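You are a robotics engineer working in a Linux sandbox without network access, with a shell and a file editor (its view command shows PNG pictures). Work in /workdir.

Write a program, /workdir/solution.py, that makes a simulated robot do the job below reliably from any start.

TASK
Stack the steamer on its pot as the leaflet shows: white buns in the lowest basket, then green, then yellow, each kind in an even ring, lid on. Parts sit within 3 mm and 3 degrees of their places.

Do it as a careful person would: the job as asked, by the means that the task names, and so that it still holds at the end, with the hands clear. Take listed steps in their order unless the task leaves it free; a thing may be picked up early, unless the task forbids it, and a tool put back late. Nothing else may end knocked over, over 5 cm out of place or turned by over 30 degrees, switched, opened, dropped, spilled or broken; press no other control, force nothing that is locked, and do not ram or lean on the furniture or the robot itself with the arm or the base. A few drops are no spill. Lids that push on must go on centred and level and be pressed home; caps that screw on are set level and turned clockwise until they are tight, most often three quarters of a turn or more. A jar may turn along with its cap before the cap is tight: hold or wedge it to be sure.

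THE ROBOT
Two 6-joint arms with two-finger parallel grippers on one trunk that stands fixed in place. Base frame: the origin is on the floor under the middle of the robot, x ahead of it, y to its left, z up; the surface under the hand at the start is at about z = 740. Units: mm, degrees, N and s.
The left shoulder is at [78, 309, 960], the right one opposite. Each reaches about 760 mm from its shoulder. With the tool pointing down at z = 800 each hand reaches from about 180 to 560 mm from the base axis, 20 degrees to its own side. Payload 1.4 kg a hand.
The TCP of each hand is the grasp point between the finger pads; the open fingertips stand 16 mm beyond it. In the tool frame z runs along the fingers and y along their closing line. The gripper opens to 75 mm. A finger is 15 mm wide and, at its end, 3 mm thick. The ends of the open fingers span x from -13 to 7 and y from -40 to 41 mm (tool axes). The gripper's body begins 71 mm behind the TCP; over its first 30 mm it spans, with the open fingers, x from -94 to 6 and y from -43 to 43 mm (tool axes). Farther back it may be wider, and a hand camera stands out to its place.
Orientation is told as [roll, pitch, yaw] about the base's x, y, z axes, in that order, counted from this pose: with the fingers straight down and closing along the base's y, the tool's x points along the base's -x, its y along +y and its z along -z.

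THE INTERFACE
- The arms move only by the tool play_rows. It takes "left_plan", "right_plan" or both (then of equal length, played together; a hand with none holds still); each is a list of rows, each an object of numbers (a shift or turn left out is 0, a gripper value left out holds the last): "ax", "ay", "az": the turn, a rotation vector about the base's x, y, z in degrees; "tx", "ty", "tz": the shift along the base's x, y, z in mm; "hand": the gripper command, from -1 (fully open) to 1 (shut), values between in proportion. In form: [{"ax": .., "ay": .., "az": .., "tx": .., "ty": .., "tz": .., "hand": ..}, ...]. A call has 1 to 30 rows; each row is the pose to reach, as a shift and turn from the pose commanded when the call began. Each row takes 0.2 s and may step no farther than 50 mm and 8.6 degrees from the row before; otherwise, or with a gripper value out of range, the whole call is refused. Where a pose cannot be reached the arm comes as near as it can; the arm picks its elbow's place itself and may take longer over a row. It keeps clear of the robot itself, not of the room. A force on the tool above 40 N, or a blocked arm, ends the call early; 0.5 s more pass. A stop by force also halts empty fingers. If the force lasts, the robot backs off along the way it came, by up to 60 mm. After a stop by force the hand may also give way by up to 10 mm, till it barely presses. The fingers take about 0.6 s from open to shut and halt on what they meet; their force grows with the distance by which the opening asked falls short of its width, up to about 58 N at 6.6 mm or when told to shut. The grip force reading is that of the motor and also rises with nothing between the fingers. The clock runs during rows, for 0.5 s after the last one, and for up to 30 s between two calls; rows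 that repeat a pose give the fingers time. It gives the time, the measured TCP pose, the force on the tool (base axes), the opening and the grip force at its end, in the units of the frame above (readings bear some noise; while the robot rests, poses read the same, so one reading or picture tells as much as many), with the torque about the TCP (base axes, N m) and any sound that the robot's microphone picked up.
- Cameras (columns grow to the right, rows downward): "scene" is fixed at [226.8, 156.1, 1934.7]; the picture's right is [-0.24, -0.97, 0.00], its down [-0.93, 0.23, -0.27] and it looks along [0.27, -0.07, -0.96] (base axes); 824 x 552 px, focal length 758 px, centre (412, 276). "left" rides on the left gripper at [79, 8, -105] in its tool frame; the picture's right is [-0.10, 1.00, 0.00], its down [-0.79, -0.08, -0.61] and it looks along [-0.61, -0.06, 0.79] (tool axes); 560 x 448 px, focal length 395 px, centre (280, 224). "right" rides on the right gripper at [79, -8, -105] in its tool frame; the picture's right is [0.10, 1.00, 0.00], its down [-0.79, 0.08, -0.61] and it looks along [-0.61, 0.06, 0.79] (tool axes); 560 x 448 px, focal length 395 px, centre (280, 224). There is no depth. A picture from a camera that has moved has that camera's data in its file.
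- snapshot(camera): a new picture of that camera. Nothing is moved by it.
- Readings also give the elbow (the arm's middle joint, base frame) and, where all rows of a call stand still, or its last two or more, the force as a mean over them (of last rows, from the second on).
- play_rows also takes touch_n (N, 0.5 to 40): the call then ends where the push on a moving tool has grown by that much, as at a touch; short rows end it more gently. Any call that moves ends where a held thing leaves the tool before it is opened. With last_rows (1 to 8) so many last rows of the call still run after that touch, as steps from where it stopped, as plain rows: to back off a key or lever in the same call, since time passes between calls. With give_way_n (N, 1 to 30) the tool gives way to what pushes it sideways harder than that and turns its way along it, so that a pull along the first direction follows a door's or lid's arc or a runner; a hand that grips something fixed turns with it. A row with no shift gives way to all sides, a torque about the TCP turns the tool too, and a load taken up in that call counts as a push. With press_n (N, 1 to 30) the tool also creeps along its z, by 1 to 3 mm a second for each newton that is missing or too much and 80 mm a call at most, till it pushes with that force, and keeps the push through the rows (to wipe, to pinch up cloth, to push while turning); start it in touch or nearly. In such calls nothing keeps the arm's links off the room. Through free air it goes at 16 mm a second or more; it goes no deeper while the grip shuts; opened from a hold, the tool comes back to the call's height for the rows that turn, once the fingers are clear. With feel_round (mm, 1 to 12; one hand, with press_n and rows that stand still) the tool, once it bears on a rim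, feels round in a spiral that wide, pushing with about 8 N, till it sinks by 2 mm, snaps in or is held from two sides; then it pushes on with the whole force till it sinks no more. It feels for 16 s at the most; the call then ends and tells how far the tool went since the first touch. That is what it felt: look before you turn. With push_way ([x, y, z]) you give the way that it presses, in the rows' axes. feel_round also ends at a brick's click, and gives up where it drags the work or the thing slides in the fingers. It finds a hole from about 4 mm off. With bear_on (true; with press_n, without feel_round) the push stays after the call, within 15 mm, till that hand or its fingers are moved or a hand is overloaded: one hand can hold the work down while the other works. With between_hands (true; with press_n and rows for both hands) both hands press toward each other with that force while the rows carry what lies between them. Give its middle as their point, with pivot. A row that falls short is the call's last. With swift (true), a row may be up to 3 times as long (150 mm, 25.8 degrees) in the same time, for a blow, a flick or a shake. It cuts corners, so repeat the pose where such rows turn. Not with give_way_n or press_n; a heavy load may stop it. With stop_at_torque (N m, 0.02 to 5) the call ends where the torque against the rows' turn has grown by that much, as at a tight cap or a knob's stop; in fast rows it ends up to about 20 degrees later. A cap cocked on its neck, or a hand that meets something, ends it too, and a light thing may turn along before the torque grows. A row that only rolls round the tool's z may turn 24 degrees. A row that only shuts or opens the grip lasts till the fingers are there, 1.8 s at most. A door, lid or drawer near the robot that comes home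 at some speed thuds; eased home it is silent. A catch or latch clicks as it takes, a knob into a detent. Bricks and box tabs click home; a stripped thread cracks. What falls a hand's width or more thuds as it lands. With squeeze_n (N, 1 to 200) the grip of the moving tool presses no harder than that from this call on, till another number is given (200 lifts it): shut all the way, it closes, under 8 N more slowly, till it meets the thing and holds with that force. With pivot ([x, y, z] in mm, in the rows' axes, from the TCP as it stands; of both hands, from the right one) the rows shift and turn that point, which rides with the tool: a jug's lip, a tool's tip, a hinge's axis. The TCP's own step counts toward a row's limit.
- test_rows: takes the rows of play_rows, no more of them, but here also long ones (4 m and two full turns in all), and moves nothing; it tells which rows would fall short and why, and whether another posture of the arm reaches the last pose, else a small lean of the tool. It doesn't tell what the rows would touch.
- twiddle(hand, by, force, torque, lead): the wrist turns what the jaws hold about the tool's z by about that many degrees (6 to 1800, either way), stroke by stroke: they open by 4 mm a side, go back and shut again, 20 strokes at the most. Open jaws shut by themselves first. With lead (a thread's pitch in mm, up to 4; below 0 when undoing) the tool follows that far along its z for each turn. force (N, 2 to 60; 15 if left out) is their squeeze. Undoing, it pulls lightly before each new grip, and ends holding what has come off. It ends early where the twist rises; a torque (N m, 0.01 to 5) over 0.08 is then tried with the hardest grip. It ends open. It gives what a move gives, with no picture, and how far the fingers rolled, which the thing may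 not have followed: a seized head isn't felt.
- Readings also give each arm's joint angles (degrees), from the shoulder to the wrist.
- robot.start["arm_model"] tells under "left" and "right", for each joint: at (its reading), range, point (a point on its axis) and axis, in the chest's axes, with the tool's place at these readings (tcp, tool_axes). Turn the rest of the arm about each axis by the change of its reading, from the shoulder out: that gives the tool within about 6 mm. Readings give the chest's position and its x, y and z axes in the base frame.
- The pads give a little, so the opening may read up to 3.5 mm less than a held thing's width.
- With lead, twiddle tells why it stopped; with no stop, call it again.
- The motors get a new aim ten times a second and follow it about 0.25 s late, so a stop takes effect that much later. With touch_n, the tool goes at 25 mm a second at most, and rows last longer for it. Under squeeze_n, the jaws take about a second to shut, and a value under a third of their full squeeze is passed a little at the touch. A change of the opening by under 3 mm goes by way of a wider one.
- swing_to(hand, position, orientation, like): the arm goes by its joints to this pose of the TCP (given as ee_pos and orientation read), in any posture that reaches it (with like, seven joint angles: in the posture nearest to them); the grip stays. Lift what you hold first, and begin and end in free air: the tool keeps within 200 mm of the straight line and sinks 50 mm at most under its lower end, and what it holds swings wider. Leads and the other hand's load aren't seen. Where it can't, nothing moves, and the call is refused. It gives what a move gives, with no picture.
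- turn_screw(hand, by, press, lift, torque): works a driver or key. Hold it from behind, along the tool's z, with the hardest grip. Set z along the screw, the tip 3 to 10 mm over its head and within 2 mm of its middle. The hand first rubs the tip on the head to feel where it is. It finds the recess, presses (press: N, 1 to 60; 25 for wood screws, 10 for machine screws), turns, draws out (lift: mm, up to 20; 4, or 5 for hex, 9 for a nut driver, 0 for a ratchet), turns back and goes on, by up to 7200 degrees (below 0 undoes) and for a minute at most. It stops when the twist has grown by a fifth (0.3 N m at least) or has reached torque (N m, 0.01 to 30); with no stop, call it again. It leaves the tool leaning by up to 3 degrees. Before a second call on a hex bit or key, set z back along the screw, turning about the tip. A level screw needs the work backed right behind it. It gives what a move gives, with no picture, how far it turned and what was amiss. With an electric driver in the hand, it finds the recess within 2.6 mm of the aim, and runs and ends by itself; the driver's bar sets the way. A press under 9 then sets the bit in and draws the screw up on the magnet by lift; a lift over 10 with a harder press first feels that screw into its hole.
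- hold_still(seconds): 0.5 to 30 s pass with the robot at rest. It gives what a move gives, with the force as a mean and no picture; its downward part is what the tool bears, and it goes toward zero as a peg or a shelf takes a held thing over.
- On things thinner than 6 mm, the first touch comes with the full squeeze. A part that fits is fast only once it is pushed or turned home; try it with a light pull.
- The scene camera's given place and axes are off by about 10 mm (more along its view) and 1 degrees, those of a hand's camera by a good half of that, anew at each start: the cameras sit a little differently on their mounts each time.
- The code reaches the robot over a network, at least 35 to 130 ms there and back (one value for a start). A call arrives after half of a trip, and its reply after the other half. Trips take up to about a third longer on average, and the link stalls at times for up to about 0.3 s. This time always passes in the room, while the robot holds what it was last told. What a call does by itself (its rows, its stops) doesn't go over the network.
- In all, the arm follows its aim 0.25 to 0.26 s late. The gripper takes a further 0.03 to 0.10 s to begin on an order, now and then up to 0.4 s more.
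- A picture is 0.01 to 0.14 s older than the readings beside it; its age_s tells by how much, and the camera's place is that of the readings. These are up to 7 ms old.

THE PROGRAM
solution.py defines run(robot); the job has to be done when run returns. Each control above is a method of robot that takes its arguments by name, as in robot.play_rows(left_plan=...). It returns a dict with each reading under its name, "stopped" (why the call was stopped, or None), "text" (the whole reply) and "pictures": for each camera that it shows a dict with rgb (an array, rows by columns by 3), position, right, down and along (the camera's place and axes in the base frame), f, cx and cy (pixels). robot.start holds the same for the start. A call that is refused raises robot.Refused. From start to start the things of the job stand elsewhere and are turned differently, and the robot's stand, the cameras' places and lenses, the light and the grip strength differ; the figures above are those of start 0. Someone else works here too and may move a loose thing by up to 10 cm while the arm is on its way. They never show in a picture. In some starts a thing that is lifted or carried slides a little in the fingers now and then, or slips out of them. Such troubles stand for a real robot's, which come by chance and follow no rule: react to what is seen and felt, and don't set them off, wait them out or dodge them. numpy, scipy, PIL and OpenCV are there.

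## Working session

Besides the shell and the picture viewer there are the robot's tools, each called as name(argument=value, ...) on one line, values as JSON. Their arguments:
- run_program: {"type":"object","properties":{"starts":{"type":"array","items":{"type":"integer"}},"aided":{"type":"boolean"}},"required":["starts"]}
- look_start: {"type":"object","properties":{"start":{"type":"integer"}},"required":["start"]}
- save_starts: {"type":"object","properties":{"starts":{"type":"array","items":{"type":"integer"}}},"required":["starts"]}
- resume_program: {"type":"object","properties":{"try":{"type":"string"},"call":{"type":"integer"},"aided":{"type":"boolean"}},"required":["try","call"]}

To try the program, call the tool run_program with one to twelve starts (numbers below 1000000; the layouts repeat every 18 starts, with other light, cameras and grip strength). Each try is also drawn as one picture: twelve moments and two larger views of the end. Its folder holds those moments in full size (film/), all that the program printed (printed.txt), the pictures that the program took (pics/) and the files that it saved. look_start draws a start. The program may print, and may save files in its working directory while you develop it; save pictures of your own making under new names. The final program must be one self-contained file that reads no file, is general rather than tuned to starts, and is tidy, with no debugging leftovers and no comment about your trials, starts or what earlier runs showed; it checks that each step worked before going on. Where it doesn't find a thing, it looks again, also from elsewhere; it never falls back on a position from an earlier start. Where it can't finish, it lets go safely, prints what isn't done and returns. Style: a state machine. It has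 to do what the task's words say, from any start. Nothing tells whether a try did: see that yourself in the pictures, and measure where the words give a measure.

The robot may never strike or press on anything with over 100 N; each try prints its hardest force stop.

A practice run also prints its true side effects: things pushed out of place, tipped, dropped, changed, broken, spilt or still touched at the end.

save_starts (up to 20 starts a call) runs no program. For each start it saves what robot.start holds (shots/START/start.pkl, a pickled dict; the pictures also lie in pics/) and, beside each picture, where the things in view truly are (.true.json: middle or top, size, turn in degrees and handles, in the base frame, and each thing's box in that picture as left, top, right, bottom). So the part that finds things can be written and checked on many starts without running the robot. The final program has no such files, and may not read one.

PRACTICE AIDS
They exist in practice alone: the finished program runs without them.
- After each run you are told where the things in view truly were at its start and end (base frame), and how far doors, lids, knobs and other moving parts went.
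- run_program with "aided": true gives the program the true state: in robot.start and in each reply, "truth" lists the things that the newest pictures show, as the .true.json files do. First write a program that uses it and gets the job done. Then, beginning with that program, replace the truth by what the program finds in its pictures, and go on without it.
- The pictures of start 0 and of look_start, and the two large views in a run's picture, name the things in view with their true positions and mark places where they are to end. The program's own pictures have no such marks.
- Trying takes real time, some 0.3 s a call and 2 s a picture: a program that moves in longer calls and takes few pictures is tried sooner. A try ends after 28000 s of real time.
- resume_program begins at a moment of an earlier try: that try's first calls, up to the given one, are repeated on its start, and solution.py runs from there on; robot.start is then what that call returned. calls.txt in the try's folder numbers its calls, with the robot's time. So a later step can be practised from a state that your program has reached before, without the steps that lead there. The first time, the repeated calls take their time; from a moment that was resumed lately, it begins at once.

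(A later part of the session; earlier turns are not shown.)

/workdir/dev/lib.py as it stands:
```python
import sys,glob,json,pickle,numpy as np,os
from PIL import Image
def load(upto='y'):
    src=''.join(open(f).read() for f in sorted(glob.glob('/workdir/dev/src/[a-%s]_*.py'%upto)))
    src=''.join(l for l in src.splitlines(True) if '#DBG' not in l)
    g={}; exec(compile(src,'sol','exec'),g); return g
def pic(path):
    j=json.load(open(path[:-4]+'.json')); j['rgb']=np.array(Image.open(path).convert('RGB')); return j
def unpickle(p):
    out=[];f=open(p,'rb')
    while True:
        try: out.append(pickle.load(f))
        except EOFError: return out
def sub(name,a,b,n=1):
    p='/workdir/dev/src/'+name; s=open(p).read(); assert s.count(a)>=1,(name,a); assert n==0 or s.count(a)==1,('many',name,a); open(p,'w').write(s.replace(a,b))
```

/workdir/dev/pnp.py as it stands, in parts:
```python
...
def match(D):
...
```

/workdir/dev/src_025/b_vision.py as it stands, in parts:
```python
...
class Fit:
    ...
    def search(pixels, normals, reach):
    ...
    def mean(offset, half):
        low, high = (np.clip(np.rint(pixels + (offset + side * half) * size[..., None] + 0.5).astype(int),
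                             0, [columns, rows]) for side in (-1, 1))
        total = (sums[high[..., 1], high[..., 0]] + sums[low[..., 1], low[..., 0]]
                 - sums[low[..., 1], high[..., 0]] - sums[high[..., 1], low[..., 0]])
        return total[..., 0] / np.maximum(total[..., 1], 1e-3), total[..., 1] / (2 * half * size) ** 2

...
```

```bash
cd /workdir; python3 dev/acc.py $(cd runs; ls -d 025_*) | head -60; for d in runs/025_*; do echo $d $(grep -c TROUBLE $d/printed.txt); grep TROUBLE $d/printed.txt | cut -c1-90 | head -6; done | head -70
```

```text
26 [0, -1]-1 [0, 0]-1 [0, 0]+0 | w 2.3 1.5 | g 1.3 1.9 
    [-0.5 1. 0.8] True  ; [0.2 0.2 0.6] True  ; [ 0.7 -0.9 -0.1] True  ; [-0.1 -0.2 -0.4] True 
60 [1, 0]+0 [0, 0]-1 [0, -1]+1 [0, -2]+0 | w 2.2 1.6 | g 1.7 2.0 | y 1.2 1.8 
    [0.5 0.9 0.3] True  ; [-1.5 0.7 -0. ] True  ; [-0. -0.2 0.3] True  ; [-1.2 0.9 0.7] True  ; [ 0.1 -1.3 -1.1] True  ; [0.9 2.2 0.2] True  ; [1.2 1.9 0.3] True  ; [ 0.1 2. -0.1] True 
81 [0, 0]+0 [-1, 0]+0 [-2, 0]+1 | w 2.0 2.0 | g 2.5 2.0 | y 2.3 1.3 
    [-1. 0.6 0.5] True  ; [ 0.1 -0.4 0.2] True  ; [0.9 0.1 0.2] True  ; [ 0.9 0.4 -0.5] True 
82 [0, 0]-1 [-1, -1]-2 [-1, 0]+0 | w 1.7 1.4 | g 2.9 2.1 
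    [ 0.6 -0.3 0.4] True  ; [1. 0.3 0.7] True  ; [-0.1 1.6 1. ] True  ; [-0.1 1. 0.3] True  ; [-1. 1.3 -0.1] True  ; [ 0.2 -0. 0.7] True 
83 [0, 0]+0 [-1, 0]+0 [-1, -1]+0 | w 1.7 1.7 | g 1.3 2.1 | y 1.6 1.6 
    [0.4 0.4 0.8] True  ; [1.7 0.4 1.2] True  ; [ 0.5 -1. -0.3] True  ; [0.6 0.3 0.1] True  ; [-0.2 0.5 0.3] True 
84 [0, -1]-1 [0, 0]+0 [0, 0]+0 | w 1.3 1.0 | g 2.2 2.2 
    [ 0.7 -0.3 0.8] True  ; [1.7 0.6 0.8] True  ; [-0.8 0.2 0.1] True  ; [ 0.4 -0.9 0.2] True  ; [ 1. -0.6 0.2] True 
85 [-1, 0]-1 [0, 0]-1 [0, -1]+1 [-1, -1]+0 | w 1.8 1.4 | g 1.1 1.6 | y 1.0 1.3 
    [0.2 0.2 0.7] True  ; [-0.6 0.3 0.4] True  ; [ 0.6 -1.9 0.1] True  ; [-0.8 1.2 -1.3] True  ; [0.1 0.9 0.3] True 
87 [0, 0]+0 [1, 0]+0 [1, -1]+1 | w 1.2 1.2 | g 2.2 1.5 | y 2.8 1.8 
    [-0.4 0.8 0.7] True  ; [ 0.2 -0.8 -0.3] True  ; [-1.1 0. 0. ] True  ; [-1.2 1.2 0. ] True  ; [-0.3 2. 0.5] True  ; [-0.3 0.6 -0.2] True 
88 [0, -1]+0 [0, -2]+1 [0, -2]+0 [0, -2]+0 | w 2.7 1.7 | g 3.4 2.0 | y 1.8 1.8 
    [-1.4 0.8 0.4] True  ; [0.5 0.1 0.3] True  ; [-0.4 -0.1 0.4] True  ; [ 0.5 2.1 -0.1] True  ; [ 0.2 0.4 -0.4] True  ; [-0. 1.3 -0.3] True 
96 [-1, -1]-1 [0, 0]-1 [-1, -1]-1 | w 1.6 1.1 | g 1.8 1.4 
    [-0. 0.5 0.5] True  ; [-0.5 -0.4 0.3] True  ; [-0.4 1.1 0.4] True  ; [2.1 1.3 0.4] True  ; [1.1 0.6 0.2] True 
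00 [-1, 0]+0 [0, -1]-1 [0, -1]-1 | w 1.7 1.8 | g 1.7 1.5 
    [ 0.4 -0.4 0.1] True  ; [-0.5 0.2 0.5] True  ; [-0.6 0.4 0.5] True  ; [0.1 1.3 0. ] True 
14 [0, -1]-1 [0, -2]-1 [-1, -3]-2 | w 2.7 1.8 | g 3.5 1.8 
    [ 0.4 -0.3 0.3] True  ; [-0.1 -0.2 0.2] True  ; [-0.3 1.3 1.3] True  ; [-0.2 1.1 0.1] True 
runs/025_start126 0
runs/025_start160 0
runs/025_start181 0
runs/025_start182 0
runs/025_start183 0
runs/025_start184 0
runs/025_start185 0
runs/025_start187 0
runs/025_start188 0
runs/025_start196 0
runs/025_start200 0
runs/025_start214 0
```

```bash
cd /workdir; cat dev/acc.py | head -70; grep -E "  pot |CHECK (basket|lid)" runs/025_start214/printed.txt | cut -c1-220 | head -30
```

```text
"""python3 dev/acc.py run... : true places against the pot's frame, with what the program believed"""
import sys; sys.path.insert(0,'/workdir/dev')
from lib import *
import re
np.set_printoptions(precision=1,suppress=True,linewidth=200)
NM={'pork bun':0,'spinach bun':1,'open dumpling':2}
def rot(a): a=np.radians(a); return np.array([[np.cos(a),-np.sin(a)],[np.sin(a),np.cos(a)]])
for run in sys.argv[1:]:
    F='/workdir/runs/'+run; C=unpickle(F+'/calls.pkl'); pot=None; parts={}; buns={}
    for i,(n,k,o) in enumerate(C):
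        T=o.get('truth') or []
        for t in T:
            if t['name']=='steamer pot': pot=t
        if pot is None: continue
        now={}
        for t in T:
            c=np.array(t['centre'])
            if np.hypot(*(c[:2]-pot['centre'][:2]))>60: continue
            if t['name'] in('bamboo basket','bamboo lid'):
                for lv,z in enumerate((835,882,929,975)):
                    if abs(c[2]-z)<2.1: parts[lv]=t
            elif t['name'] in NM and abs(c[2]-(833+47*NM[t['name']]))<3: now.setdefault(NM[t['name']],[]).append(c[:2])
        for lv,b in now.items():
            if len(b)==(5,5,4)[lv]: buns[lv]=np.array(b)
    p=np.array(pot['centre'][:2]); py=(pot['yaw']+90+90)%180-90
    s=run[-2:]+' '
    for lv,t in sorted(parts.items()): s+='%s%+d ' %((np.array(t['centre'][:2])-p).astype(int).tolist(),(t['yaw']+90-py+90)%180-90)
    for lv,b in sorted(buns.items()):
        n=len(b); r=(38.2,38.2,34.8)[lv]; out=[]
        for c,y in ((p,py),(np.array(parts[lv]['centre'][:2]),(parts[lv]['yaw']+180)%180-90)):
            S=np.array([c+rot(y+360*k/n)@[r,0] for k in range(n)]); out.append(np.linalg.norm(b[:,None]-S,axis=-1).min(1).max())
        s+='| %s %.1f %.1f '%('wgy'[lv],*out)
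    print(s)
    L=[l for l in open(F+'/debug.txt') if re.search('CHECK (basket|lid)',l)]
    print('   ',' ; '.join(re.sub(r' +',' ',l.split(' pot ')[1].rsplit('[',1)[0]) for l in L))
```

```bash
cd /workdir; grep -n "def pot_under" -A48 dev/src/c_parts.py | head -90; for d in runs/025_*; do echo $d $(grep -c TROUBLE $d/debug.txt) $(grep TROUBLE $d/debug.txt | grep -v "sit true" | sed 's/.*TROUBLE//' | cut -c1-40 | tr '\n' ';'); done | head -20; ls runs | cut -c1-3 | uniq -c | tr '\n' ' '
```

```text
115:def pot_under(view, middle, height, expected):
116-    """The pot's (x, y, heading) from the middle of a rim some height over its own, or None where no handle shows."""
117-    def placed(values):
118-        line, ways = handles(values[2], **POT_HANDLE)
119-        return line + [values[0], values[1], -height], ways
120-
121-    line, eye = placed(expected)[0], view.position - middle
122-    shares = (np.linspace(0, -height, 12) - line[0, 2]) / (eye[2] - line[0, 2])
123-    passing = np.linalg.norm((line + np.multiply.outer(shares, eye - line))[..., :2], axis=-1)
124-    shown = (passing.min(0) > BASKET_RIM[1] + 8) & (passing[-1] > POT_RIM[1] + 7) & view.sees(middle + line)
125-    if shown.sum() < 18:
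126-        return None
127-
128-    def shape(values):
129-        points, ways = placed(values)
130-        return tube_edges(view, middle + points[shown], ways[shown], values[3])
131-
132-    values, support = fit_shape(view, shape, np.r_[expected, POT_HANDLE_TUBE], (3, 3, 2, 0.2), (5, 3, 2, 2))
133-    return values[:3] if support > 0.8 else None
134-
135-
136-def pattern(view, fit, depth, shows):
137-    """Places on a disc that lies some depth under a rim, and the fine detail of their colours.
138-
139-    shows picks places, given a function that tells how far from the axis their sight lines pass a height.
140-    """
141-    steps = np.arange(-56, 56.1, 0.8)
142-    grid = np.stack(np.broadcast_arrays(steps[None], steps[:, None], -depth), -1)
143-    level = tilt_to(fit.axis)
144-    points, eye = fit.origin + grid @ level.T, (view.position - fit.origin) @ level
145-
146-    def passing(height):
147-        return np.linalg.norm((grid + (eye - grid) * (height + depth) / (eye[2] + depth))[..., :2], axis=-1)
148-
149-    shown = view.sees(points) & shows(passing)
150-    values = view.sample(view.colours, view.project(points)) * shown[..., None]
151-    smooth, weight = (cv2.GaussianBlur(image.astype(np.float32), (0, 0), 10) for image in (values, shown))
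152-    return grid[shown], (values - smooth / (weight[..., None] + 1e-6))[shown].T
153-
154-
155-def across_stripes(places, detail):
156-    """The heading across parallel stripes, and the share of the detail that they make up."""
157-    def striped(yaw):
158-        across = places @ heading(yaw) + 60
159-        low, part = across.astype(int), across % 1
160-        sums, counts = (np.bincount(low, w * (1 - part), 122) + np.bincount(low + 1, w * part, 122)
161-                        for w in (detail, 1.0))
162-        return (sums ** 2 / (counts + 3)).sum() / (detail ** 2).sum()
163-
runs/025_start126 1 a bun was not where it had been seen ;
runs/025_start160 6 a bun was not where it had been seen ; a bun was not where it had been seen ;
runs/025_start181 2 a bun was not where it had been seen ; a bun was not where it had been seen ;
runs/025_start182 3 a bun was not where it had been seen ;
runs/025_start183 1
runs/025_start184 4 the hand does not get to the part ; a bun was not where it had been seen ; a bun was not where it had been seen ;
runs/025_start185 3 a bun was not where it had been seen ; the part does not get down to its place;
runs/025_start187 2
runs/025_start188 3 a bun was not where it had been seen ;
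runs/025_start196 1
runs/025_start200 0
runs/025_start214 0
      1 002       1 003       1 004       1 005       3 006       1 007       1 008       1 009       1 010       3 011       2 012       3 013       1 014      12 015      12 016      12 017       1 018      12 019       4 020       4 021      12 022       2 023       1 024      12 025 
```

```bash
cd /workdir; cat > dev/bias.py <<'EOF'
"""truth - believed offsets of the stack's parts from the pot at each CHECK"""
import sys; sys.path.insert(0,'/workdir/dev')
from lib import *
import re
np.set_printoptions(precision=2,suppress=True,linewidth=200)
rows=[]
for run in sys.argv[1:]:
    F='/workdir/runs/'+run
    if not os.path.exists(F+'/calls.pkl'): continue
    C=unpickle(F+'/calls.pkl'); pot=None; pots=[]
    for n,k,o in C:
        for t in o.get('truth') or []:
            if t['name']=='steamer pot': pot=t
        pots.append(pot)
    for l in open(F+'/debug.txt'):
        m=re.search(r'^\D*(\d+).*?  pot (basket|lid) (\d) expected \[(.*?)\] found \[(.*?)\] yaw (\S+)',l)
        if not m: continue
        i=int(m[1]); lv=int(m[3]); ex=np.array(m[4].split(),float); fo=np.array(m[5].split(),float); yaw=float(m[6])
        for j in range(min(i,len(C)-1),i-3,-1):
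            T=[t for t in C[j][2].get('truth') or [] if t['name'].startswith('bamboo') and abs(t['centre'][2]-(835,882,929,975)[lv])<2.1]
            if T: break
        if not T or pots[j] is None: continue
        tr=np.array(pots[j]['centre'][:2])-T[0]['centre'][:2]; ty=(pots[j]['yaw']-T[0]['yaw']+90)%180-90
        rows.append((run,i,lv,*(fo[:2]-tr),*(ex[:2]-tr),((fo[2]-yaw+90)%180-90)-ty,*tr))
pickle.dump(rows,open('/tmp/bias.pkl','wb'))
A=np.array([r[2:] for r in rows])
for lv in range(4):
    B=A[A[:,0]==lv]; print(lv,len(B),'found',B[:,1:3].mean(0),B[:,1:3].std(0),'expected',B[:,3:5].mean(0),B[:,3:5].std(0),'yaw',B[:,5].mean().round(2),B[:,5].std().round(2),'true',B[:,6:8].mean(0),B[:,6:8].std(0))
EOF
grep -m2 "  pot " runs/025_start214/debug.txt; python3 dev/bias.py $(cd runs; ls -d 022_* 025_* 021_* 020_*)
```

```text
[63 103 12]   pot basket 0 expected [ 0.2 -0.8 -0.1] found [ 0.5 -0.2 -0.1] yaw -0.4
[314 551 34]   pot basket 1 expected [-0.6 -0.3 -0.4] found [ 0.  -0.2 -0.1] yaw -0.4
0 26 found [-0.5   0.09] [0.27 0.36] expected [-0.31  0.12] [0.29 0.51] yaw -0.03 0.43 true [0.5  0.12] [0.64 0.7 ]
1 30 found [-0.43 -0.13] [0.32 0.34] expected [-0.63 -0.02] [0.49 0.51] yaw -0.05 0.38 true [0.47 0.23] [1.02 0.67]
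2 29 found [-0.42 -0.26] [0.32 0.42] expected [-0.43 -0.97] [0.54 0.86] yaw -0.24 0.34 true [0.34 0.55] [0.8  1.13]
3 5 found [-0.18 -0.12] [0.39 0.28] expected [ 0.08 -0.28] [0.5  0.76] yaw 0.04 0.22 true [0.6 1.8] [0.49 0.4 ]
```

```bash
cd /workdir; grep "  pot " runs/025_start214/debug.txt runs/025_start188/debug.txt runs/025_start200/debug.txt| cut -c10-150 | head -20; python3 - <<'EOF'
import pickle,numpy as np
np.set_printoptions(precision=2,suppress=True,linewidth=200)
R=pickle.load(open('/tmp/bias.pkl','rb'))
for run in sorted({r[0] for r in R}):
    B=np.array([r[2:] for r in R if r[0]==run]); print(run,len(B),B[:,1:3].mean(0),B[:,1:3].std(0),B[:,5].mean().round(2))
EOF
grep -n "POT_HANDLE" dev/src/a_head.py; grep -n "def handles" -A14 dev/src/c_parts.py
```

```text
start214/debug.txt:[63 103 12]   pot basket 0 expected [ 0.2 -0.8 -0.1] found [ 0.5 -0.2 -0.1] yaw -0.4
start214/debug.txt:[314 551 34]   pot basket 1 expected [-0.6 -0.3 -0.4] found [ 0.  -0.2 -0.1] yaw -0.4
start214/debug.txt:[675 1164 68]   pot basket 2 expected [-0.8 -0.6 -0.3] found [-0.2  1.6 -0.2] yaw -1.6
start214/debug.txt:[923 1580 80]   pot lid 3 expected [-0.6 -0.3 -0.2] found [-0.1  1.4 -0.4] yaw -0.4
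start188/debug.txt:[159 246 29]   pot basket 0 expected [-1.3  1.2  0.1] found [-1.4  0.7 -0. ] yaw -0.4
start188/debug.txt:[193 286 32]   pot basket 0 expected [0.9 0.4 0.1] found [0.5 0.1 0. ] yaw -0.3
start188/debug.txt:[394 615 52]   pot basket 1 expected [-0.5  0.1 -0.2] found [-0.3 -0.1 -0.2] yaw -0.6
start188/debug.txt:[610 947 71]   pot basket 2 expected [ 0.5  0.5 -0.1] found [ 0.5  2.4 -0.5] yaw -0.3
start188/debug.txt:[644 990 73]   pot basket 2 expected [ 0.1 -1.6 -0.1] found [ 0.2  0.7 -0.4] yaw 0.1
start188/debug.txt:[848 1321 87]   pot lid 3 expected [ 0.3  0.6 -0.3] found [-0.1  1.4 -0.1] yaw 0.2
start200/debug.txt:[151 236 29]   pot basket 0 expected [ 1.  -0.2 -1.6] found [ 0.3 -0.5 -1.9] yaw -2.0
start200/debug.txt:[315 492 44]   pot basket 1 expected [-0.4  0.2 -1.7] found [-0.5  0.2 -1.8] yaw -2.3
start200/debug.txt:[493 761 56]   pot basket 2 expected [-0.5  0.2 -1.9] found [-0.7  0.5 -1.8] yaw -2.3
start200/debug.txt:[612 947 62]   pot lid 3 expected [-0.4  0.8 -1.9] found [ 0.2  1.4 -1.9] yaw -1.9
022_start126 1 [-0.7 -0.4] [0. 0.] 0.3
022_start128 4 [-0.15  0.3 ] [0.25 0.29] -0.43
022_start129 4 [-0.35 -0.28] [0.32 0.36] -0.18
022_start130 6 [-0.47  0.12] [0.05 0.3 ] 0.3
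022_start135 3 [-0.6   0.07] [0.37 0.58] 0.23
022_start136 4 [-0.85  0.  ] [0.17 0.19] -0.12
022_start140 3 [-0.63 -0.17] [0.26 0.21] -0.23
022_start142 4 [-0.52 -0.03] [0.11 0.25] -0.32
022_start143 4 [-0.57 -0.15] [0.24 0.39] -0.02
022_start146 3 [-0.43 -0.43] [0.21 0.12] -0.27
022_start160 2 [ 0.  -0.2] [0.  0.2] -0.05
022_start178 3 [-0.27 -0.23] [0.21 0.25] -0.23
025_start126 3 [-0.53 -0.2 ] [0.21 0.43] -0.23
025_start160 8 [-0.18 -0.19] [0.26 0.31] 0.07
025_start181 3 [-0.67  0.43] [0.42 0.17] 0.3
025_start182 4 [-0.22  0.42] [0.16 0.24] -0.43
025_start183 4 [-0.43  0.08] [0.11 0.43] -0.05
025_start184 4 [-0.45 -0.57] [0.17 0.25] 0.02
025_start185 5 [-0.64  0.1 ] [0.22 0.17] 0.02
025_start187 3 [-0.1  -0.33] [0.37 0.42] 0.47
025_start188 6 [-0.27 -0.3 ] [0.25 0.25] -0.48
025_start196 3 [-0.33 -0.57] [0.24 0.17] -0.6
025_start200 3 [-0.63 -0.27] [0.09 0.33] -0.3
025_start214 3 [-0.9  -0.27] [0.29 0.09] 0.0
34:POT_HANDLE_DROP, POT_HANDLE_TUBE = 17.2, 4.2
35:POT_HANDLE = dict(start=80.0, reach=107.8, half=27.9, corner=14.2)
78:def handles(yaw, start, reach, half, corner):
79-    """The middle lines of the pot's two U-shaped handles, from the middle of its rim, with their directions."""
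80-    bends = np.arange(15, 90, 15.0)
81-    points = np.vstack([np.linspace([start, half, 0], [reach - corner, half, 0], 6),
82-                        [reach - corner, half - corner, 0] + corner * heading(90 - bends),
83-                        np.linspace([reach, half - corner, 0], [reach, 0, 0], 4)[:-1]])
84-    ways = heading(-np.r_[np.zeros(6), bends, np.full(3, 90.0)])
85-    points, ways = (np.vstack([v * [x, y, 1] for x in (1, -1) for y in (1, -1)]) @ about(2, yaw).T
86-                    for v in (points, ways))
87-    return points - POT_HANDLE_DROP * UP, ways
88-
89-
90-def pot_yaw(view, fit):
91-    """Heading of the line through the pot's handles, or None where they do not show."""
92-    def placed(yaw):
```

```bash
cd /workdir; cat > dev/shift.py <<'EOF'
"""true positions of the stack's parts over time (changes only)"""
import sys; sys.path.insert(0,'/workdir/dev')
from lib import *
import re
for run in sys.argv[1:]:
    F='/workdir/runs/'+run; C=unpickle(F+'/calls.pkl'); last={}; pot=None; ev={}
    st={}
    for l in open(F+'/debug.txt'):
        m=re.match(r'\[(\d+) .*?\] STATE (\w+)',l)
        if m: st[int(m[1])]=m[2]
    for i,(n,k,o) in enumerate(C):
        T=o.get('truth') or []
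        for t in T:
            if t['name']=='steamer pot': pot=t
        if pot is None: continue
        for t in T:
            if t['name'].startswith('bamboo') and np.hypot(*(np.array(t['centre'][:2])-pot['centre'][:2]))<10:
                for lv,z in enumerate((835,882,929,975)):
                    if abs(t['centre'][2]-z)<2.1:
                        v=(int(t['centre'][0]-pot['centre'][0]),int(t['centre'][1]-pot['centre'][1]),int((t['yaw']-pot['yaw']+90)%180-90))
                        if last.get(lv)!=v: ev.setdefault(lv,[]).append('%d:%s%s'%(i,st[max(j for j in st if j<=i)][6:10],str(v).replace(' ',''))); last[lv]=v
    print(run[-3:],' | '.join(' '.join(ev[lv]) for lv in sorted(ev)))
EOF
python3 dev/shift.py $(cd runs; ls -d 025_* 022_*) | cut -c1-330
```

```text
126 51:(1,-1,0) 52:(-1,0,0)
128 147:(0,0,0) 150:(-1,1,-1) 151:(-1,1,0) 153:e(-1,1,-1) 301:(-1,0,-1) 331:(0,0,0) | 302:(0,0,-1) 303:(-2,0,-1) 321:(-1,-1,-2) 332:(1,0,0) | 490:(1,-1,0) 492:(0,-1,0) 493:(0,1,0) 495:e(0,0,-1)
129 49:(0,-1,-1) 51:(-1,-1,-1) 52:(0,-1,-1) 54:e(0,0,-1) 255:(-1,-1,-1) 272:(-1,0,-1) 282:(0,0,-1) | 252:(0,-2,-1) 253:(-1,-1,-1) 255:(-2,0,-1) 256:e(-1,-1,-1) 257:e(-2,-1,-1) 271:(-1,-1,-1) 283:(1,0,0) 287:(-1,1,0) 288:e(1,-1,0) 289:e(0,-1,0) 493:(0,0,0) | 494:(0,1,0) 654:(0,0,0)
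130 49:(1,0,0) 52:(1,1,0) 84:(0,-1,1) 87:(0,-1,0) 126:e(1,0,0) 220:(1,1,0) 228:e(1,0,0) | 323:(2,0,0) 324:(0,1,-1) 325:(1,1,0) 328:e(2,1,0) 329:e(1,0,0) 346:(3,0,2) 360:(1,-1,0) 361:(0,0,0) 426:e(1,0,0) 427:e(0,0,0) 526:e(1,1,0) 668:(0,1,0) | 636:(1,1,0) 639:(0,1,0) 642:e(0,2,0) 655:(1,1,1) 669:(1,0,0) 670:e(0,0,0)
135 49:(0,-1,-1) 51:(0,0,-1) 52:(0,-1,-1) 54:e(-1,0,-1) 55:e(-1,0,0) 236:(1,1,0) 240:(0,1,0) | 237:(1,2,-1) 238:(0,2,0) 240:(-1,1,0) 543:(0,1,0) | 544:(1,1,0) 545:(-1,1,0) 549:e(0,1,0) 550:e(0,0,0)
136 51:(1,-1,-1) 53:(-1,0,-1) 514:e(0,-1,-1) | 306:(-1,-1,-1) 430:e(0,-1,-1) 514:e(0,-2,0) 646:(1,-2,0) | 647:(2,-1,0) 651:(2,-2,0) 653:e(1,-1,0) 666:(2,-2,0) 679:(1,-2,0) 681:(0,-1,0) 895:(1,-2,0) 896:(0,-2,0)
140 50:(0,-1,0) 51:(-1,-1,0) 52:(-1,0,0) 133:e(-1,-1,-1) 342:(-1,0,-1) | 341:(-1,-2,-1) 342:(-2,0,-1) 343:(-2,-1,-1) 345:e(-1,-1,-1) 470:e(-2,-1,-1) 750:(-1,-1,-1) 803:e(-2,-1,-1) | 746:(-1,-1,-1) 750:(-1,0,-1) 828:e(-2,0,-1)
142 50:(-1,-1,0) 51:(0,-1,0) 319:e(-1,-1,0) 343:(0,-1,0) 349:e(-1,0,0) | 344:(0,-2,0) 346:(0,-1,0) 348:(-1,0,0) 349:e(-2,0,0) 614:(0,0,1) | 582:(-2,-1,-1) 583:(-3,-1,-1) 587:e(-2,-1,-1) 601:(-3,-1,0) 615:(1,0,-1) 722:e(0,1,-1)
143 156:(0,1,0) 157:(0,1,-1) 160:(0,1,0) 161:e(-1,1,0) 247:e(-1,0,-1) 341:(1,0,-2) 363:(0,-1,-2) 375:(1,-1,-2) | 341:(2,-2,-1) 342:(2,-1,-1) 362:(1,-1,-2) 376:(0,-1,0) 377:e(-1,0,0) 378:e(-1,-1,0) 572:(0,0,0) | 573:(0,0,0) 575:(-1,0,0)
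146 146:(0,-1,0) 147:(0,-1,-1) 148:(-1,-1,-1) 149:(-1,-1,0) 150:(-1,0,0) 295:e(0,1,0) 337:(0,0,0) | 338:(0,-1,-1) 342:(-1,-1,-1) 343:e(-1,0,0) 344:e(-1,0,-1) 366:e(-1,0,0) 477:(-1,0,-1) | 478:(0,0,-1) 479:(0,-1,-1) 483:e(-1,-1,-1) 484:e(-2,-1,-1) 659:(-1,-1,-1)
160 52:(0,-1,0) 55:(0,-1,-1) | 302:(0,-2,0) 303:(-1,-1,0) 306:(-1,0,0) 307:e(1,-1,0)
178 49:(0,0,0) 52:(-1,1,-1) 54:e(0,1,-1) 142:e(-1,0,-1) 324:(-1,0,-2) 710:(0,0,-2) | 325:(-1,-1,0) 326:(-1,-1,-1) 330:e(0,-1,0) 667:e(-1,-1,0) 710:(0,-2,-1) | 711:(0,-2,-1) 713:(-1,-2,-1) 979:(-1,-1,-1) 988:(-1,-2,-1)
126 53:(0,-1,0) 54:e(0,-1,-1) | 354:(0,-2,-1) 356:(-1,-1,-1) 359:e(0,0,-1) 360:e(-1,0,-1) 598:(0,0,-1) | 599:(-1,1,0) 605:e(-1,0,0) 654:(-1,1,0) 805:(0,0,0)
160 51:(0,-1,0) 56:e(-1,-1,0) 139:e(0,-1,0) 352:(1,0,0) | 325:(0,-2,0) 326:e(1,-1,0) 341:(1,-2,-1) 353:(1,1,-1) 356:(1,1,0) 357:(0,0,0) 629:(0,-1,-1) 664:(0,0,-1) | 630:(0,-2,-1) 632:e(1,-2,-1) 648:(0,-3,-1) 662:(0,1,1) 859:(-1,0,1) 875:(-1,-1,1) 919:(0,-1,1) | 856:(0,-1,0) 857:(0,0,0) 858:(-1,0,0) 859:(-1,-1,0) 861:e(-1,-2,0) 8
181 52:(-1,0,0) 54:(0,0,0) | 310:(-1,0,-1) 311:(-1,0,0) 312:(-1,1,0) 631:(-1,0,0) | 478:(0,0,0) 480:(-1,0,0) 481:(-2,0,0) 483:e(-1,0,0) 518:e(-2,0,0) 725:(-2,0,1)
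182 49:(0,0,-1) 50:(-1,0,-1) 52:(0,0,-1) 53:(-1,1,-1) 208:e(-1,0,0) 251:(0,0,-1) | 252:(1,0,-1) 253:(0,0,-1) 256:(-1,0,-1) 421:(-1,-1,-1) 438:(-1,-1,-2) | 422:(0,-1,-1) 437:(-1,-1,-2) 451:(0,-1,-1) 625:(-1,0,0)
183 48:(0,-1,-1) 49:(0,0,-1) 50:(-1,0,-1) 51:(0,0,0) 52:(-1,-1,-1) 53:e(-1,0,-1) 332:(-1,-1,-1) 353:(-1,0,-1) 366:(0,0,-1) 367:(0,0,0) 373:e(0,0,-1) 515:wn(0,0,0) 516:wn(0,0,-1) 586:(0,0,0) | 333:(-1,-1,-1) 338:e(-2,0,-1) 367:(1,0,0) 370:(0,0,0) 372:e(0,1,0) 373:e(-1,1,0) 592:e(-1,0,0) | 587:(0,0,0) 590:(-2,1,0) 591:(-1,-1,0)
184 48:(0,-1,0) 52:(-1,-1,-1) 54:e(-1,0,-1) 95:e(-1,-1,-1) 240:e(-1,0,-1) 266:(-1,-1,-1) 301:(0,-1,-1) | 267:(-1,-2,0) 268:(-2,-1,-1) 269:(-1,-2,-1) 270:(-1,-1,-1) 272:e(-2,-1,-1) 290:(0,-2,1) 301:(0,-2,0) 303:(-1,-2,0) 304:(0,-2,0) 305:(0,0,0) 307:e(0,-1,0) 706:e(0,0,0) | 617:(1,-1,-1) 618:(1,0,0) 619:(-1,0,0) 661:e(-1,-1,0) 70
185 50:(0,-1,-1) 51:(-1,0,-1) | 333:(-1,-1,0) 335:(-1,-1,-1) 336:(0,0,0) 544:(0,1,0) 547:e(-1,1,0) 572:(0,0,-1) | 541:(1,0,-1) 542:(1,0,0) 544:(-1,2,0) 546:e(-1,1,0) 547:e(-1,2,0) 560:(0,1,1) 573:(0,-1,1) 708:e(0,0,1) 805:(0,-1,1) | 806:(1,-1,0) 808:(-1,0,0) 811:e(-1,-1,0)
187 49:(0,-1,-1) 53:(-1,-1,0) 55:e(0,-1,0) 99:e(-1,0,1) 212:(0,0,0) | 213:(1,-1,0) 214:(0,-1,0) 215:(-1,-1,0) 216:(-1,0,0) 217:(0,1,1) 498:(0,0,0) 718:(1,0,0) | 499:(1,0,0) 504:e(1,-1,0) 718:(1,-1,1)
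188 150:(0,-1,-1) 154:e(1,-1,-1) 180:(0,0,0) 182:(0,-1,-1) 184:(-1,-1,-1) 185:e(-1,0,-1) 493:e(0,-1,0) | 381:(0,0,-1) 408:e(-1,0,-1) 493:e(0,-2,0) 513:e(0,-3,0) 598:(0,-2,1) 618:(0,-3,0) 630:(0,-2,1) | 599:(1,-2,0) 600:(0,-3,0) 601:(-1,-3,0) 602:(-1,-3,-1) 603:(-1,-3,0) 604:e(-1,-3,-1) 605:e(-1,-3,0) 618:(0,-4,-1) 631:(1,-2,0) 6
196 50:(0,-1,-1) 163:e(-1,-1,-1) 164:e(-1,0,-1) 277:(-1,-1,-1) | 278:(0,-1,0) 279:(0,-1,-1) 280:(0,0,-1) | 547:(0,-2,-1) 548:(-1,-1,-1) 549:(0,-1,-1) 551:(0,-2,-1) 614:e(0,-1,-1) 624:(-1,-1,-1) 783:(0,-1,-1) 786:(-1,-1,-1)
200 140:(0,-1,-1) 143:(0,0,0) 145:e(-1,0,0) | 304:(0,0,-1) 480:(0,-1,-1) | 482:(0,-1,-1) 483:(-1,-1,-1) 486:(0,-1,-1)
214 52:(0,0,-1) 54:(-1,0,-1) 57:e(-1,0,0) 92:e(-2,0,0) 133:e(-1,0,0) 302:(-1,-1,-1) 651:(0,-1,-1) | 303:(0,-2,0) 304:(-1,-2,0) 307:(-1,0,0) 406:e(-1,-2,-1) 651:(0,-3,-1) 653:(0,-2,-1) 662:(0,-3,-1) 664:(0,-2,-2) 665:(0,-2,-1) | 664:(1,-3,-2) 668:(0,-3,-2) 669:e(0,-2,-2) 670:e(-1,-2,-2) 899:(-1,-3,-2)
```

```bash
cd /workdir; awk -F'[][ ]' '$2>=476 && $2<=520' runs/025_start188/debug.txt | grep -vE "STATE|^\[[0-9 ]*\]    " | cut -c1-230 | head -50; cat dev/src/z_dev.py | head -60
```

```text
[477 755 60]  look left [208. 167. 805.] (-12 -9 7) jump [0.2 0.  0. ] [ 0. -0.  0.] gy
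[478 757 60]   slide [ -1.4   0.3 -21.1] [ 0.3  0.6 -0.1] err [ 0.1  0.7 -0.4] lag [-0.9 -0.1 -1.4]
[479 758 60]   slide [ -0.2  -0.7 -12.5] [-0.2 -0.1 -0.1] err [ 0.6 -0.3 -0.7] lag [-1.5  0.2 -0.7]
[480 759 60]   slide [-0.7  0.3 -7.3] [-0.2 -0.2 -0.1] err [-0.3 -0.1  0.4] lag [-1.1  0.3 -1.1]
[480 759 60]   before grip [206.3 167.6 763.6] (-12 -10 7) w 49.3 0.1 F [3.3, -1.6, -1.0] lag [-1.1  0.3 -1.1] [-0.3 -0.1  0.4]
[481 762 60]   gripped [205.8 168.2 762.5] (-12 -10 7) w 32.1 6.0 F [0.6, 0.6, 0.3] lag [-0.5 -0.3  0. ] ('held', [205.4, 170.2, 753.2])
[482 763 60]   slide [ 0.6 -0.  40.2] [-0. -0. -0.] err [-2.   1.2 -2.3] lag [ 1.6 -1.5  2.4]
[482 763 60]   set-down yaw 246.0 clear 3.0 tool (-126 -10 7)
[482 763 60]   route score -9.7
[482 763 60]   low green 666 [ 802 1028 1083 1107 1110 1116 1125 1135  987] [802 882 838 875 976 979 984 990 983]
[485 772 60]   hold green [-0.9  0.7  9.5] fit [0.8 0.9 8.5] 0.79 0.68
[485 772 61]  look left [432. 231. 942.] (-127 -10 7) jump [ 0.1 -0.6 -0. ] [-0.1  0.  -0.2] byy
[486 773 61]   slide [ -0.2   1.5 -26.7] [ 0.4 -0.   0.4] err [-0.6 -0.1 -0.9] lag [ 1.1  1.5 -0.4]
[487 774 61]   slide [  0.5   0.  -17.7] [ 0.2 -0.1  0.1] err [0.6 0.6 0.6] lag [ 0.5  0.8 -1.1]
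[488 775 61]   slide [-0.7 -0.7 -8.7] [-0.2  0.  -0.1] err [ 0.9  0.3 -0.1] lag [-0.4  0.4 -0.9]
[489 776 61]   slide [-0.6 -0.3  0.1] [-0.2  0.  -0.1] err [ 0.9  0.3 -0.2] lag [-1.   0.2 -0.7]
[490 777 61]   slide [-0.6 -0.3  0.2] [-0.1  0.1 -0. ] err [ 0.8  0.2 -0.1] lag [-1.5  0.  -0.6]
[491 778 61]   slide [-0.5 -0.2  0.1] [-0.1  0.1 -0. ] err [ 0.8  0.6 -0. ] lag [-2.  -0.6 -0.6]
[492 779 61]   slide [-0.5 -0.5  0. ] [-0.1  0.1 -0. ] err [ 0.3 -0.5  0.1] lag [-2.   0.2 -0.7]
[492 779 61]   set down [431.8 232.2 889.2] (-126 -10 7) w 31.9 4.8 F [3.2, 0.0, -0.1] lag [-2.   0.2 -0.7] [ 0.3 -0.5  0.1] ('held', [434.2, 232.2, 879.8])
[493 780 61]   released [431.2 232.8 888.8] (-126 -10 7) w 39.9 0.1 F [1.3, -0.1, 0.4] lag [-1.4 -0.4 -0.3] ('held', [433.6, 232.8, 879.4])
[494 782 61]   slide [ 0.7 -0.6 12.4] [-0.  -0.2 -0. ] err [-2.2  0.4 -3.8] lag [ 0.8 -0.8  3.5]
[495 783 61]   slide [ 2.5 -0.3 45. ] [-0.1 -0.4  0. ] err [-1.   0.1 -0.2] lag [ 1.8 -0.9  3.7]
[498 786 61]  look left [ 374.  244. 1006.] (-120 -8 12) jump [ 0.   1.3 -0.4] [-0.1  0.   0.1] byyyyggggg
[498 786 61] CHECK green [[0.3, 2.3, 0.1], [-0.1, -0.1, -0.0], [-1.4, 1.8, -0.1], [0.3, -2.3, 0.1], [1.5, -1.7, 0.2]]
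[498 786 62] CHOSEN left green [365.4 205.8 878.7] tool (18 -0 -7) in tool [-0.  -0.2  9.1] goal [365.  208.1 878.7] None
[501 796 62]  look left [364. 205. 942.] (18 0 -7) jump [-0.5 -0.3  0. ] [ 0.   0.1 -0.1] bygggg
[502 797 62]   slide [  0.7   1.9 -27.2] [-0.1  0.4  0.2] err [ 0.8 -0.6  0.1] lag [-0.5  1.4 -1.4]
[503 799 62]   slide [ -0.9   0.6 -19.2] [-0.3 -0.1  0.1] err [ 0.   0.6 -1.4] lag [-0.5  0.8 -0. ]
[504 800 62]   slide [-0.1 -0.6 -6.6] [ 0.1 -0.1 -0. ] err [0.3 0.6 1.6] lag [-0.9  0.1 -1.6]
[505 801 62]   slide [-0.3 -0.4 -1.1] [ 0.1  0.1 -0. ] err [-0.5  0.4  0.6] lag [-0.3 -0.1 -1.8]
[505 801 62]   before grip [364.5 207.6 888.5] (18 0 -7) w 41.4 0.0 F [0.1, 0.7, 0.8] lag [-0.3 -0.1 -1.8] [-0.5  0.4  0.6]
[506 803 62]   gripped [363.7 207.4 885.6] (18 -0 -7) w 32.2 6.0 F [-1.2, -0.2, -0.6] lag [0.6 0.1 1.2] ('held', [365.3, 206.3, 878.8])
[507 804 62]   slide [ 0.3  0.  53.2] [-0. -0.  0.] err [-0.8  0.1 -2.9] lag [ 1.5 -0.   4.2]
[507 804 62]   set-down yaw 60.0 clear 2.9 tool (6 -0 -7)
[507 804 62]   low green 23 [938 938 938 938 938 938 938 938 938] [938 938 938 938 938 938 938 938 938]
[509 806 62]   hold green [-1.2 -0.7  6.9] fit [-0.2 -0.6  5.3] 0.89 0.66
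[509 806 63]  look left [363. 211. 938.] (6 -0 -7) jump [ 0.2  0.5 -0.1] [ 0.1 -0.   0.1] by
[510 808 63]   slide [ -0.1  -2.1 -25.3] [-0.3  0.2 -0.3] err [0.8 0.8 2.1] lag [-0.6 -2.3 -1.7]
[511 809 63]   slide [ -0.9  -0.8 -20.7] [-0.1  0.1 -0.2] err [-0.3 -0.4 -0.3] lag [-0.4 -1.8 -1.4]
[512 810 63]   slide [ 0.2  0.5 -7.7] [-0.1  0.1  0.1] err [ 0.1 -0.6 -0.6] lag [-0.5 -1.2 -0.7]
[512 810 63]   set down [363.2 208.8 885.4] (6 -0 -7) w 32.2 6.3 F [0.1, -0.2, 0.7] lag [-0.5 -1.2 -0.7] [ 0.1 -0.5 -0.7] ('held', [364.4, 207.4, 878.9])
[513 811 63]   released [363.2 207.4 886.3] (6 -0 -7) w 40.2 0.1 F [0.3, -0.6, 0.8] lag [-0.5  0.2 -1.6] ('held', [364.4, 205.9, 879.7])
[514 812 63]   slide [ 0.1  1.4 11.1] [ 0.5 -0.   0. ] err [-1.2  0.6 -3.1] lag [ 0.8 -0.4  1.5]
[515 813 63]   slide [ 1.5 -0.6 44.2] [-0.  -0.5 -0. ] err [-0.4  0.6 -1.8] lag [ 1.3 -1.   3.3]
[518 817 63]  look left [ 379.  254. 1004.] (39 -8 -12) jump [ 0.2 -0.4  0.1] [-0.1 -0.1 -0.2] bbggggg
[518 817 63] CHECK green [[0.4, 2.4, 0.6], [-0.3, -0.4, 0.1], [1.8, -1.5, 0.5], [-1.9, 1.8, 0.1], [-0.5, -0.8, -0.0]]
[518 817 64]   TIER 1.2
[518 817 64] CHOSEN left green [406.1 268.3 878.6] tool (-66 -5 7) in tool [0.1 0.1 9.8] goal [408.  266.5 878.5] None


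# ---- development only
import pickle as _pickle, time as _time
_LOG = open('debug.txt', 'w'); _CALLS = [0, 0.0, None]; _N = [0]
_NM = {'white': 'pork bun', 'green': 'spinach bun', 'yellow': 'open dumpling', 'pot': 'steamer pot', 'basket': 'bamboo basket', 'lid': 'bamboo lid'}
def dbg(*a):
    print('[%d %.0f %.0f]' % (_CALLS[0], _CALLS[1], _time.process_time()), *a, file=_LOG, flush=True)
def tool_text(axes):
    z, y, x = Rotation.from_matrix(axes @ TOOL_DOWN).as_euler('ZYX', degrees=True)
    return '(%.0f %.0f %.0f)' % (z, -y, x)
class _Robot:
    def __init__(s, r): s.r = r; s.start = r.start; s.Refused = r.Refused; s.f = open('calls.pkl', 'wb'); _pickle.dump(('start', {}, _plain(r.start)), s.f)
    def __getattr__(s, n):
        def call(**k):
            o = getattr(s.r, n)(**k); _CALLS[0] += 1; _CALLS[1] = o.get('t', _CALLS[1]); _CALLS[2] = o.get('truth', _CALLS[2])
            if 't' in o: _CALLS[3:] = [o]
            if o.get('sound') or 'ound' in o.get('text', ''): dbg('SOUND', [l for l in o['text'].splitlines() if 'ound' in l])
            _pickle.dump((n, k, _plain(o)), s.f); s.f.flush(); return o
        return call
def _plain(o):
    o = dict(o)
    if 'pictures' in o: o['pictures'] = {c: {k: v for k, v in p.items() if k != 'rgb'} for c, p in o['pictures'].items()}
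    return o
def dbg_robot(r): return _Robot(r)
_VIEWS = open('views.pkl', 'wb')
def dbg_view(job, view):
    h = job.hand; _N[0] += 1
    _pickle.dump(dict(call=_CALLS[0], hand=h.name, f=view.f, position=view.position, axes=view.axes, grey=view.grey, width=h.width, angles=h.angles, pose=h.pose, mount=h.mount,
        hold=h.hold and dict(h.hold.__dict__), things=[(t.kind, t.middle, t.yaw, t.axis, t is job.world.top) for t in job.world.things], truth=_CALLS[2]), _VIEWS); _VIEWS.flush()
    job._before = h.pose
def dbg_seen(job, view, seen):
    p, R = job.hand.pose
    dbg(' look', job.hand.name, p.round(0), tool_text(R), 'jump', (p - job._before[0]).round(1), rotvec_of(R @ job._before[1].T).round(1), ''.join(t.kind[0] for t in seen))
    if _CALLS[2]:
        E = []
        for t in seen:
            c = [np.r_[x['centre'][:2], x['foot_top_z'][0] + MIDDLES[t.kind], x['yaw']] for x in _CALLS[2] if x['name'] == _NM[t.kind]]
            if c:
                c = min(c, key=lambda c: np.linalg.norm(c[:3] - t.middle))
                if np.linalg.norm(c[:3] - t.middle) < 40 and job.world.in_stack(t.middle): E.append((t.kind[0], c.tolist(), (t.middle - c[:3]).round(1).tolist()) + ((round(float(wrap(t.yaw - c[3] - 90, 180)), 1),) if t.kind not in OUTLINES else ()))
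        if E: dbg('   truth', *E)
def dbg_pose(job, tag, *more):
    h = job.hand; p, R = h.pose; o = _CALLS[3]
    dbg('  ' + tag, p.round(1), tool_text(R), 'w', h.width, o[h.name + '_gripper_force'], 'F', o[h.name + '_wrist_force'], 'lag', (h.commanded[0] - h.read[0]).round(1), *more, *([('held', (p + R @ h.hold.middle).round(1).tolist())] if h.hold else []))
def dbg_world(job):
    for t in job.world.things: dbg('  thing', t.kind, t.middle.round(1), round(t.yaw, 1))
    dbg('  trays', [(c.round(0).tolist(), round(bearing(m[:, 0]))) for c, m in job.world.trays])
    for h in job.hands.values(): dbg('  errors', h.name, job.world.belief.mean[h.model.indices].round(1).tolist(), h.mount[0].round(1), h.mount_support)
    _pickle.dump(dict(mean=job.world.belief.mean, cov=job.world.belief.cov, things=[(t.kind, t.indices) for t in job.world.things], trays=job.world.trays, table=job.world.table, mounts={n: h.mount for n, h in job.hands.items()}), open('world.pkl', 'wb'))
def dbg_hook(job): pass
def dbg_after(job): pass
```

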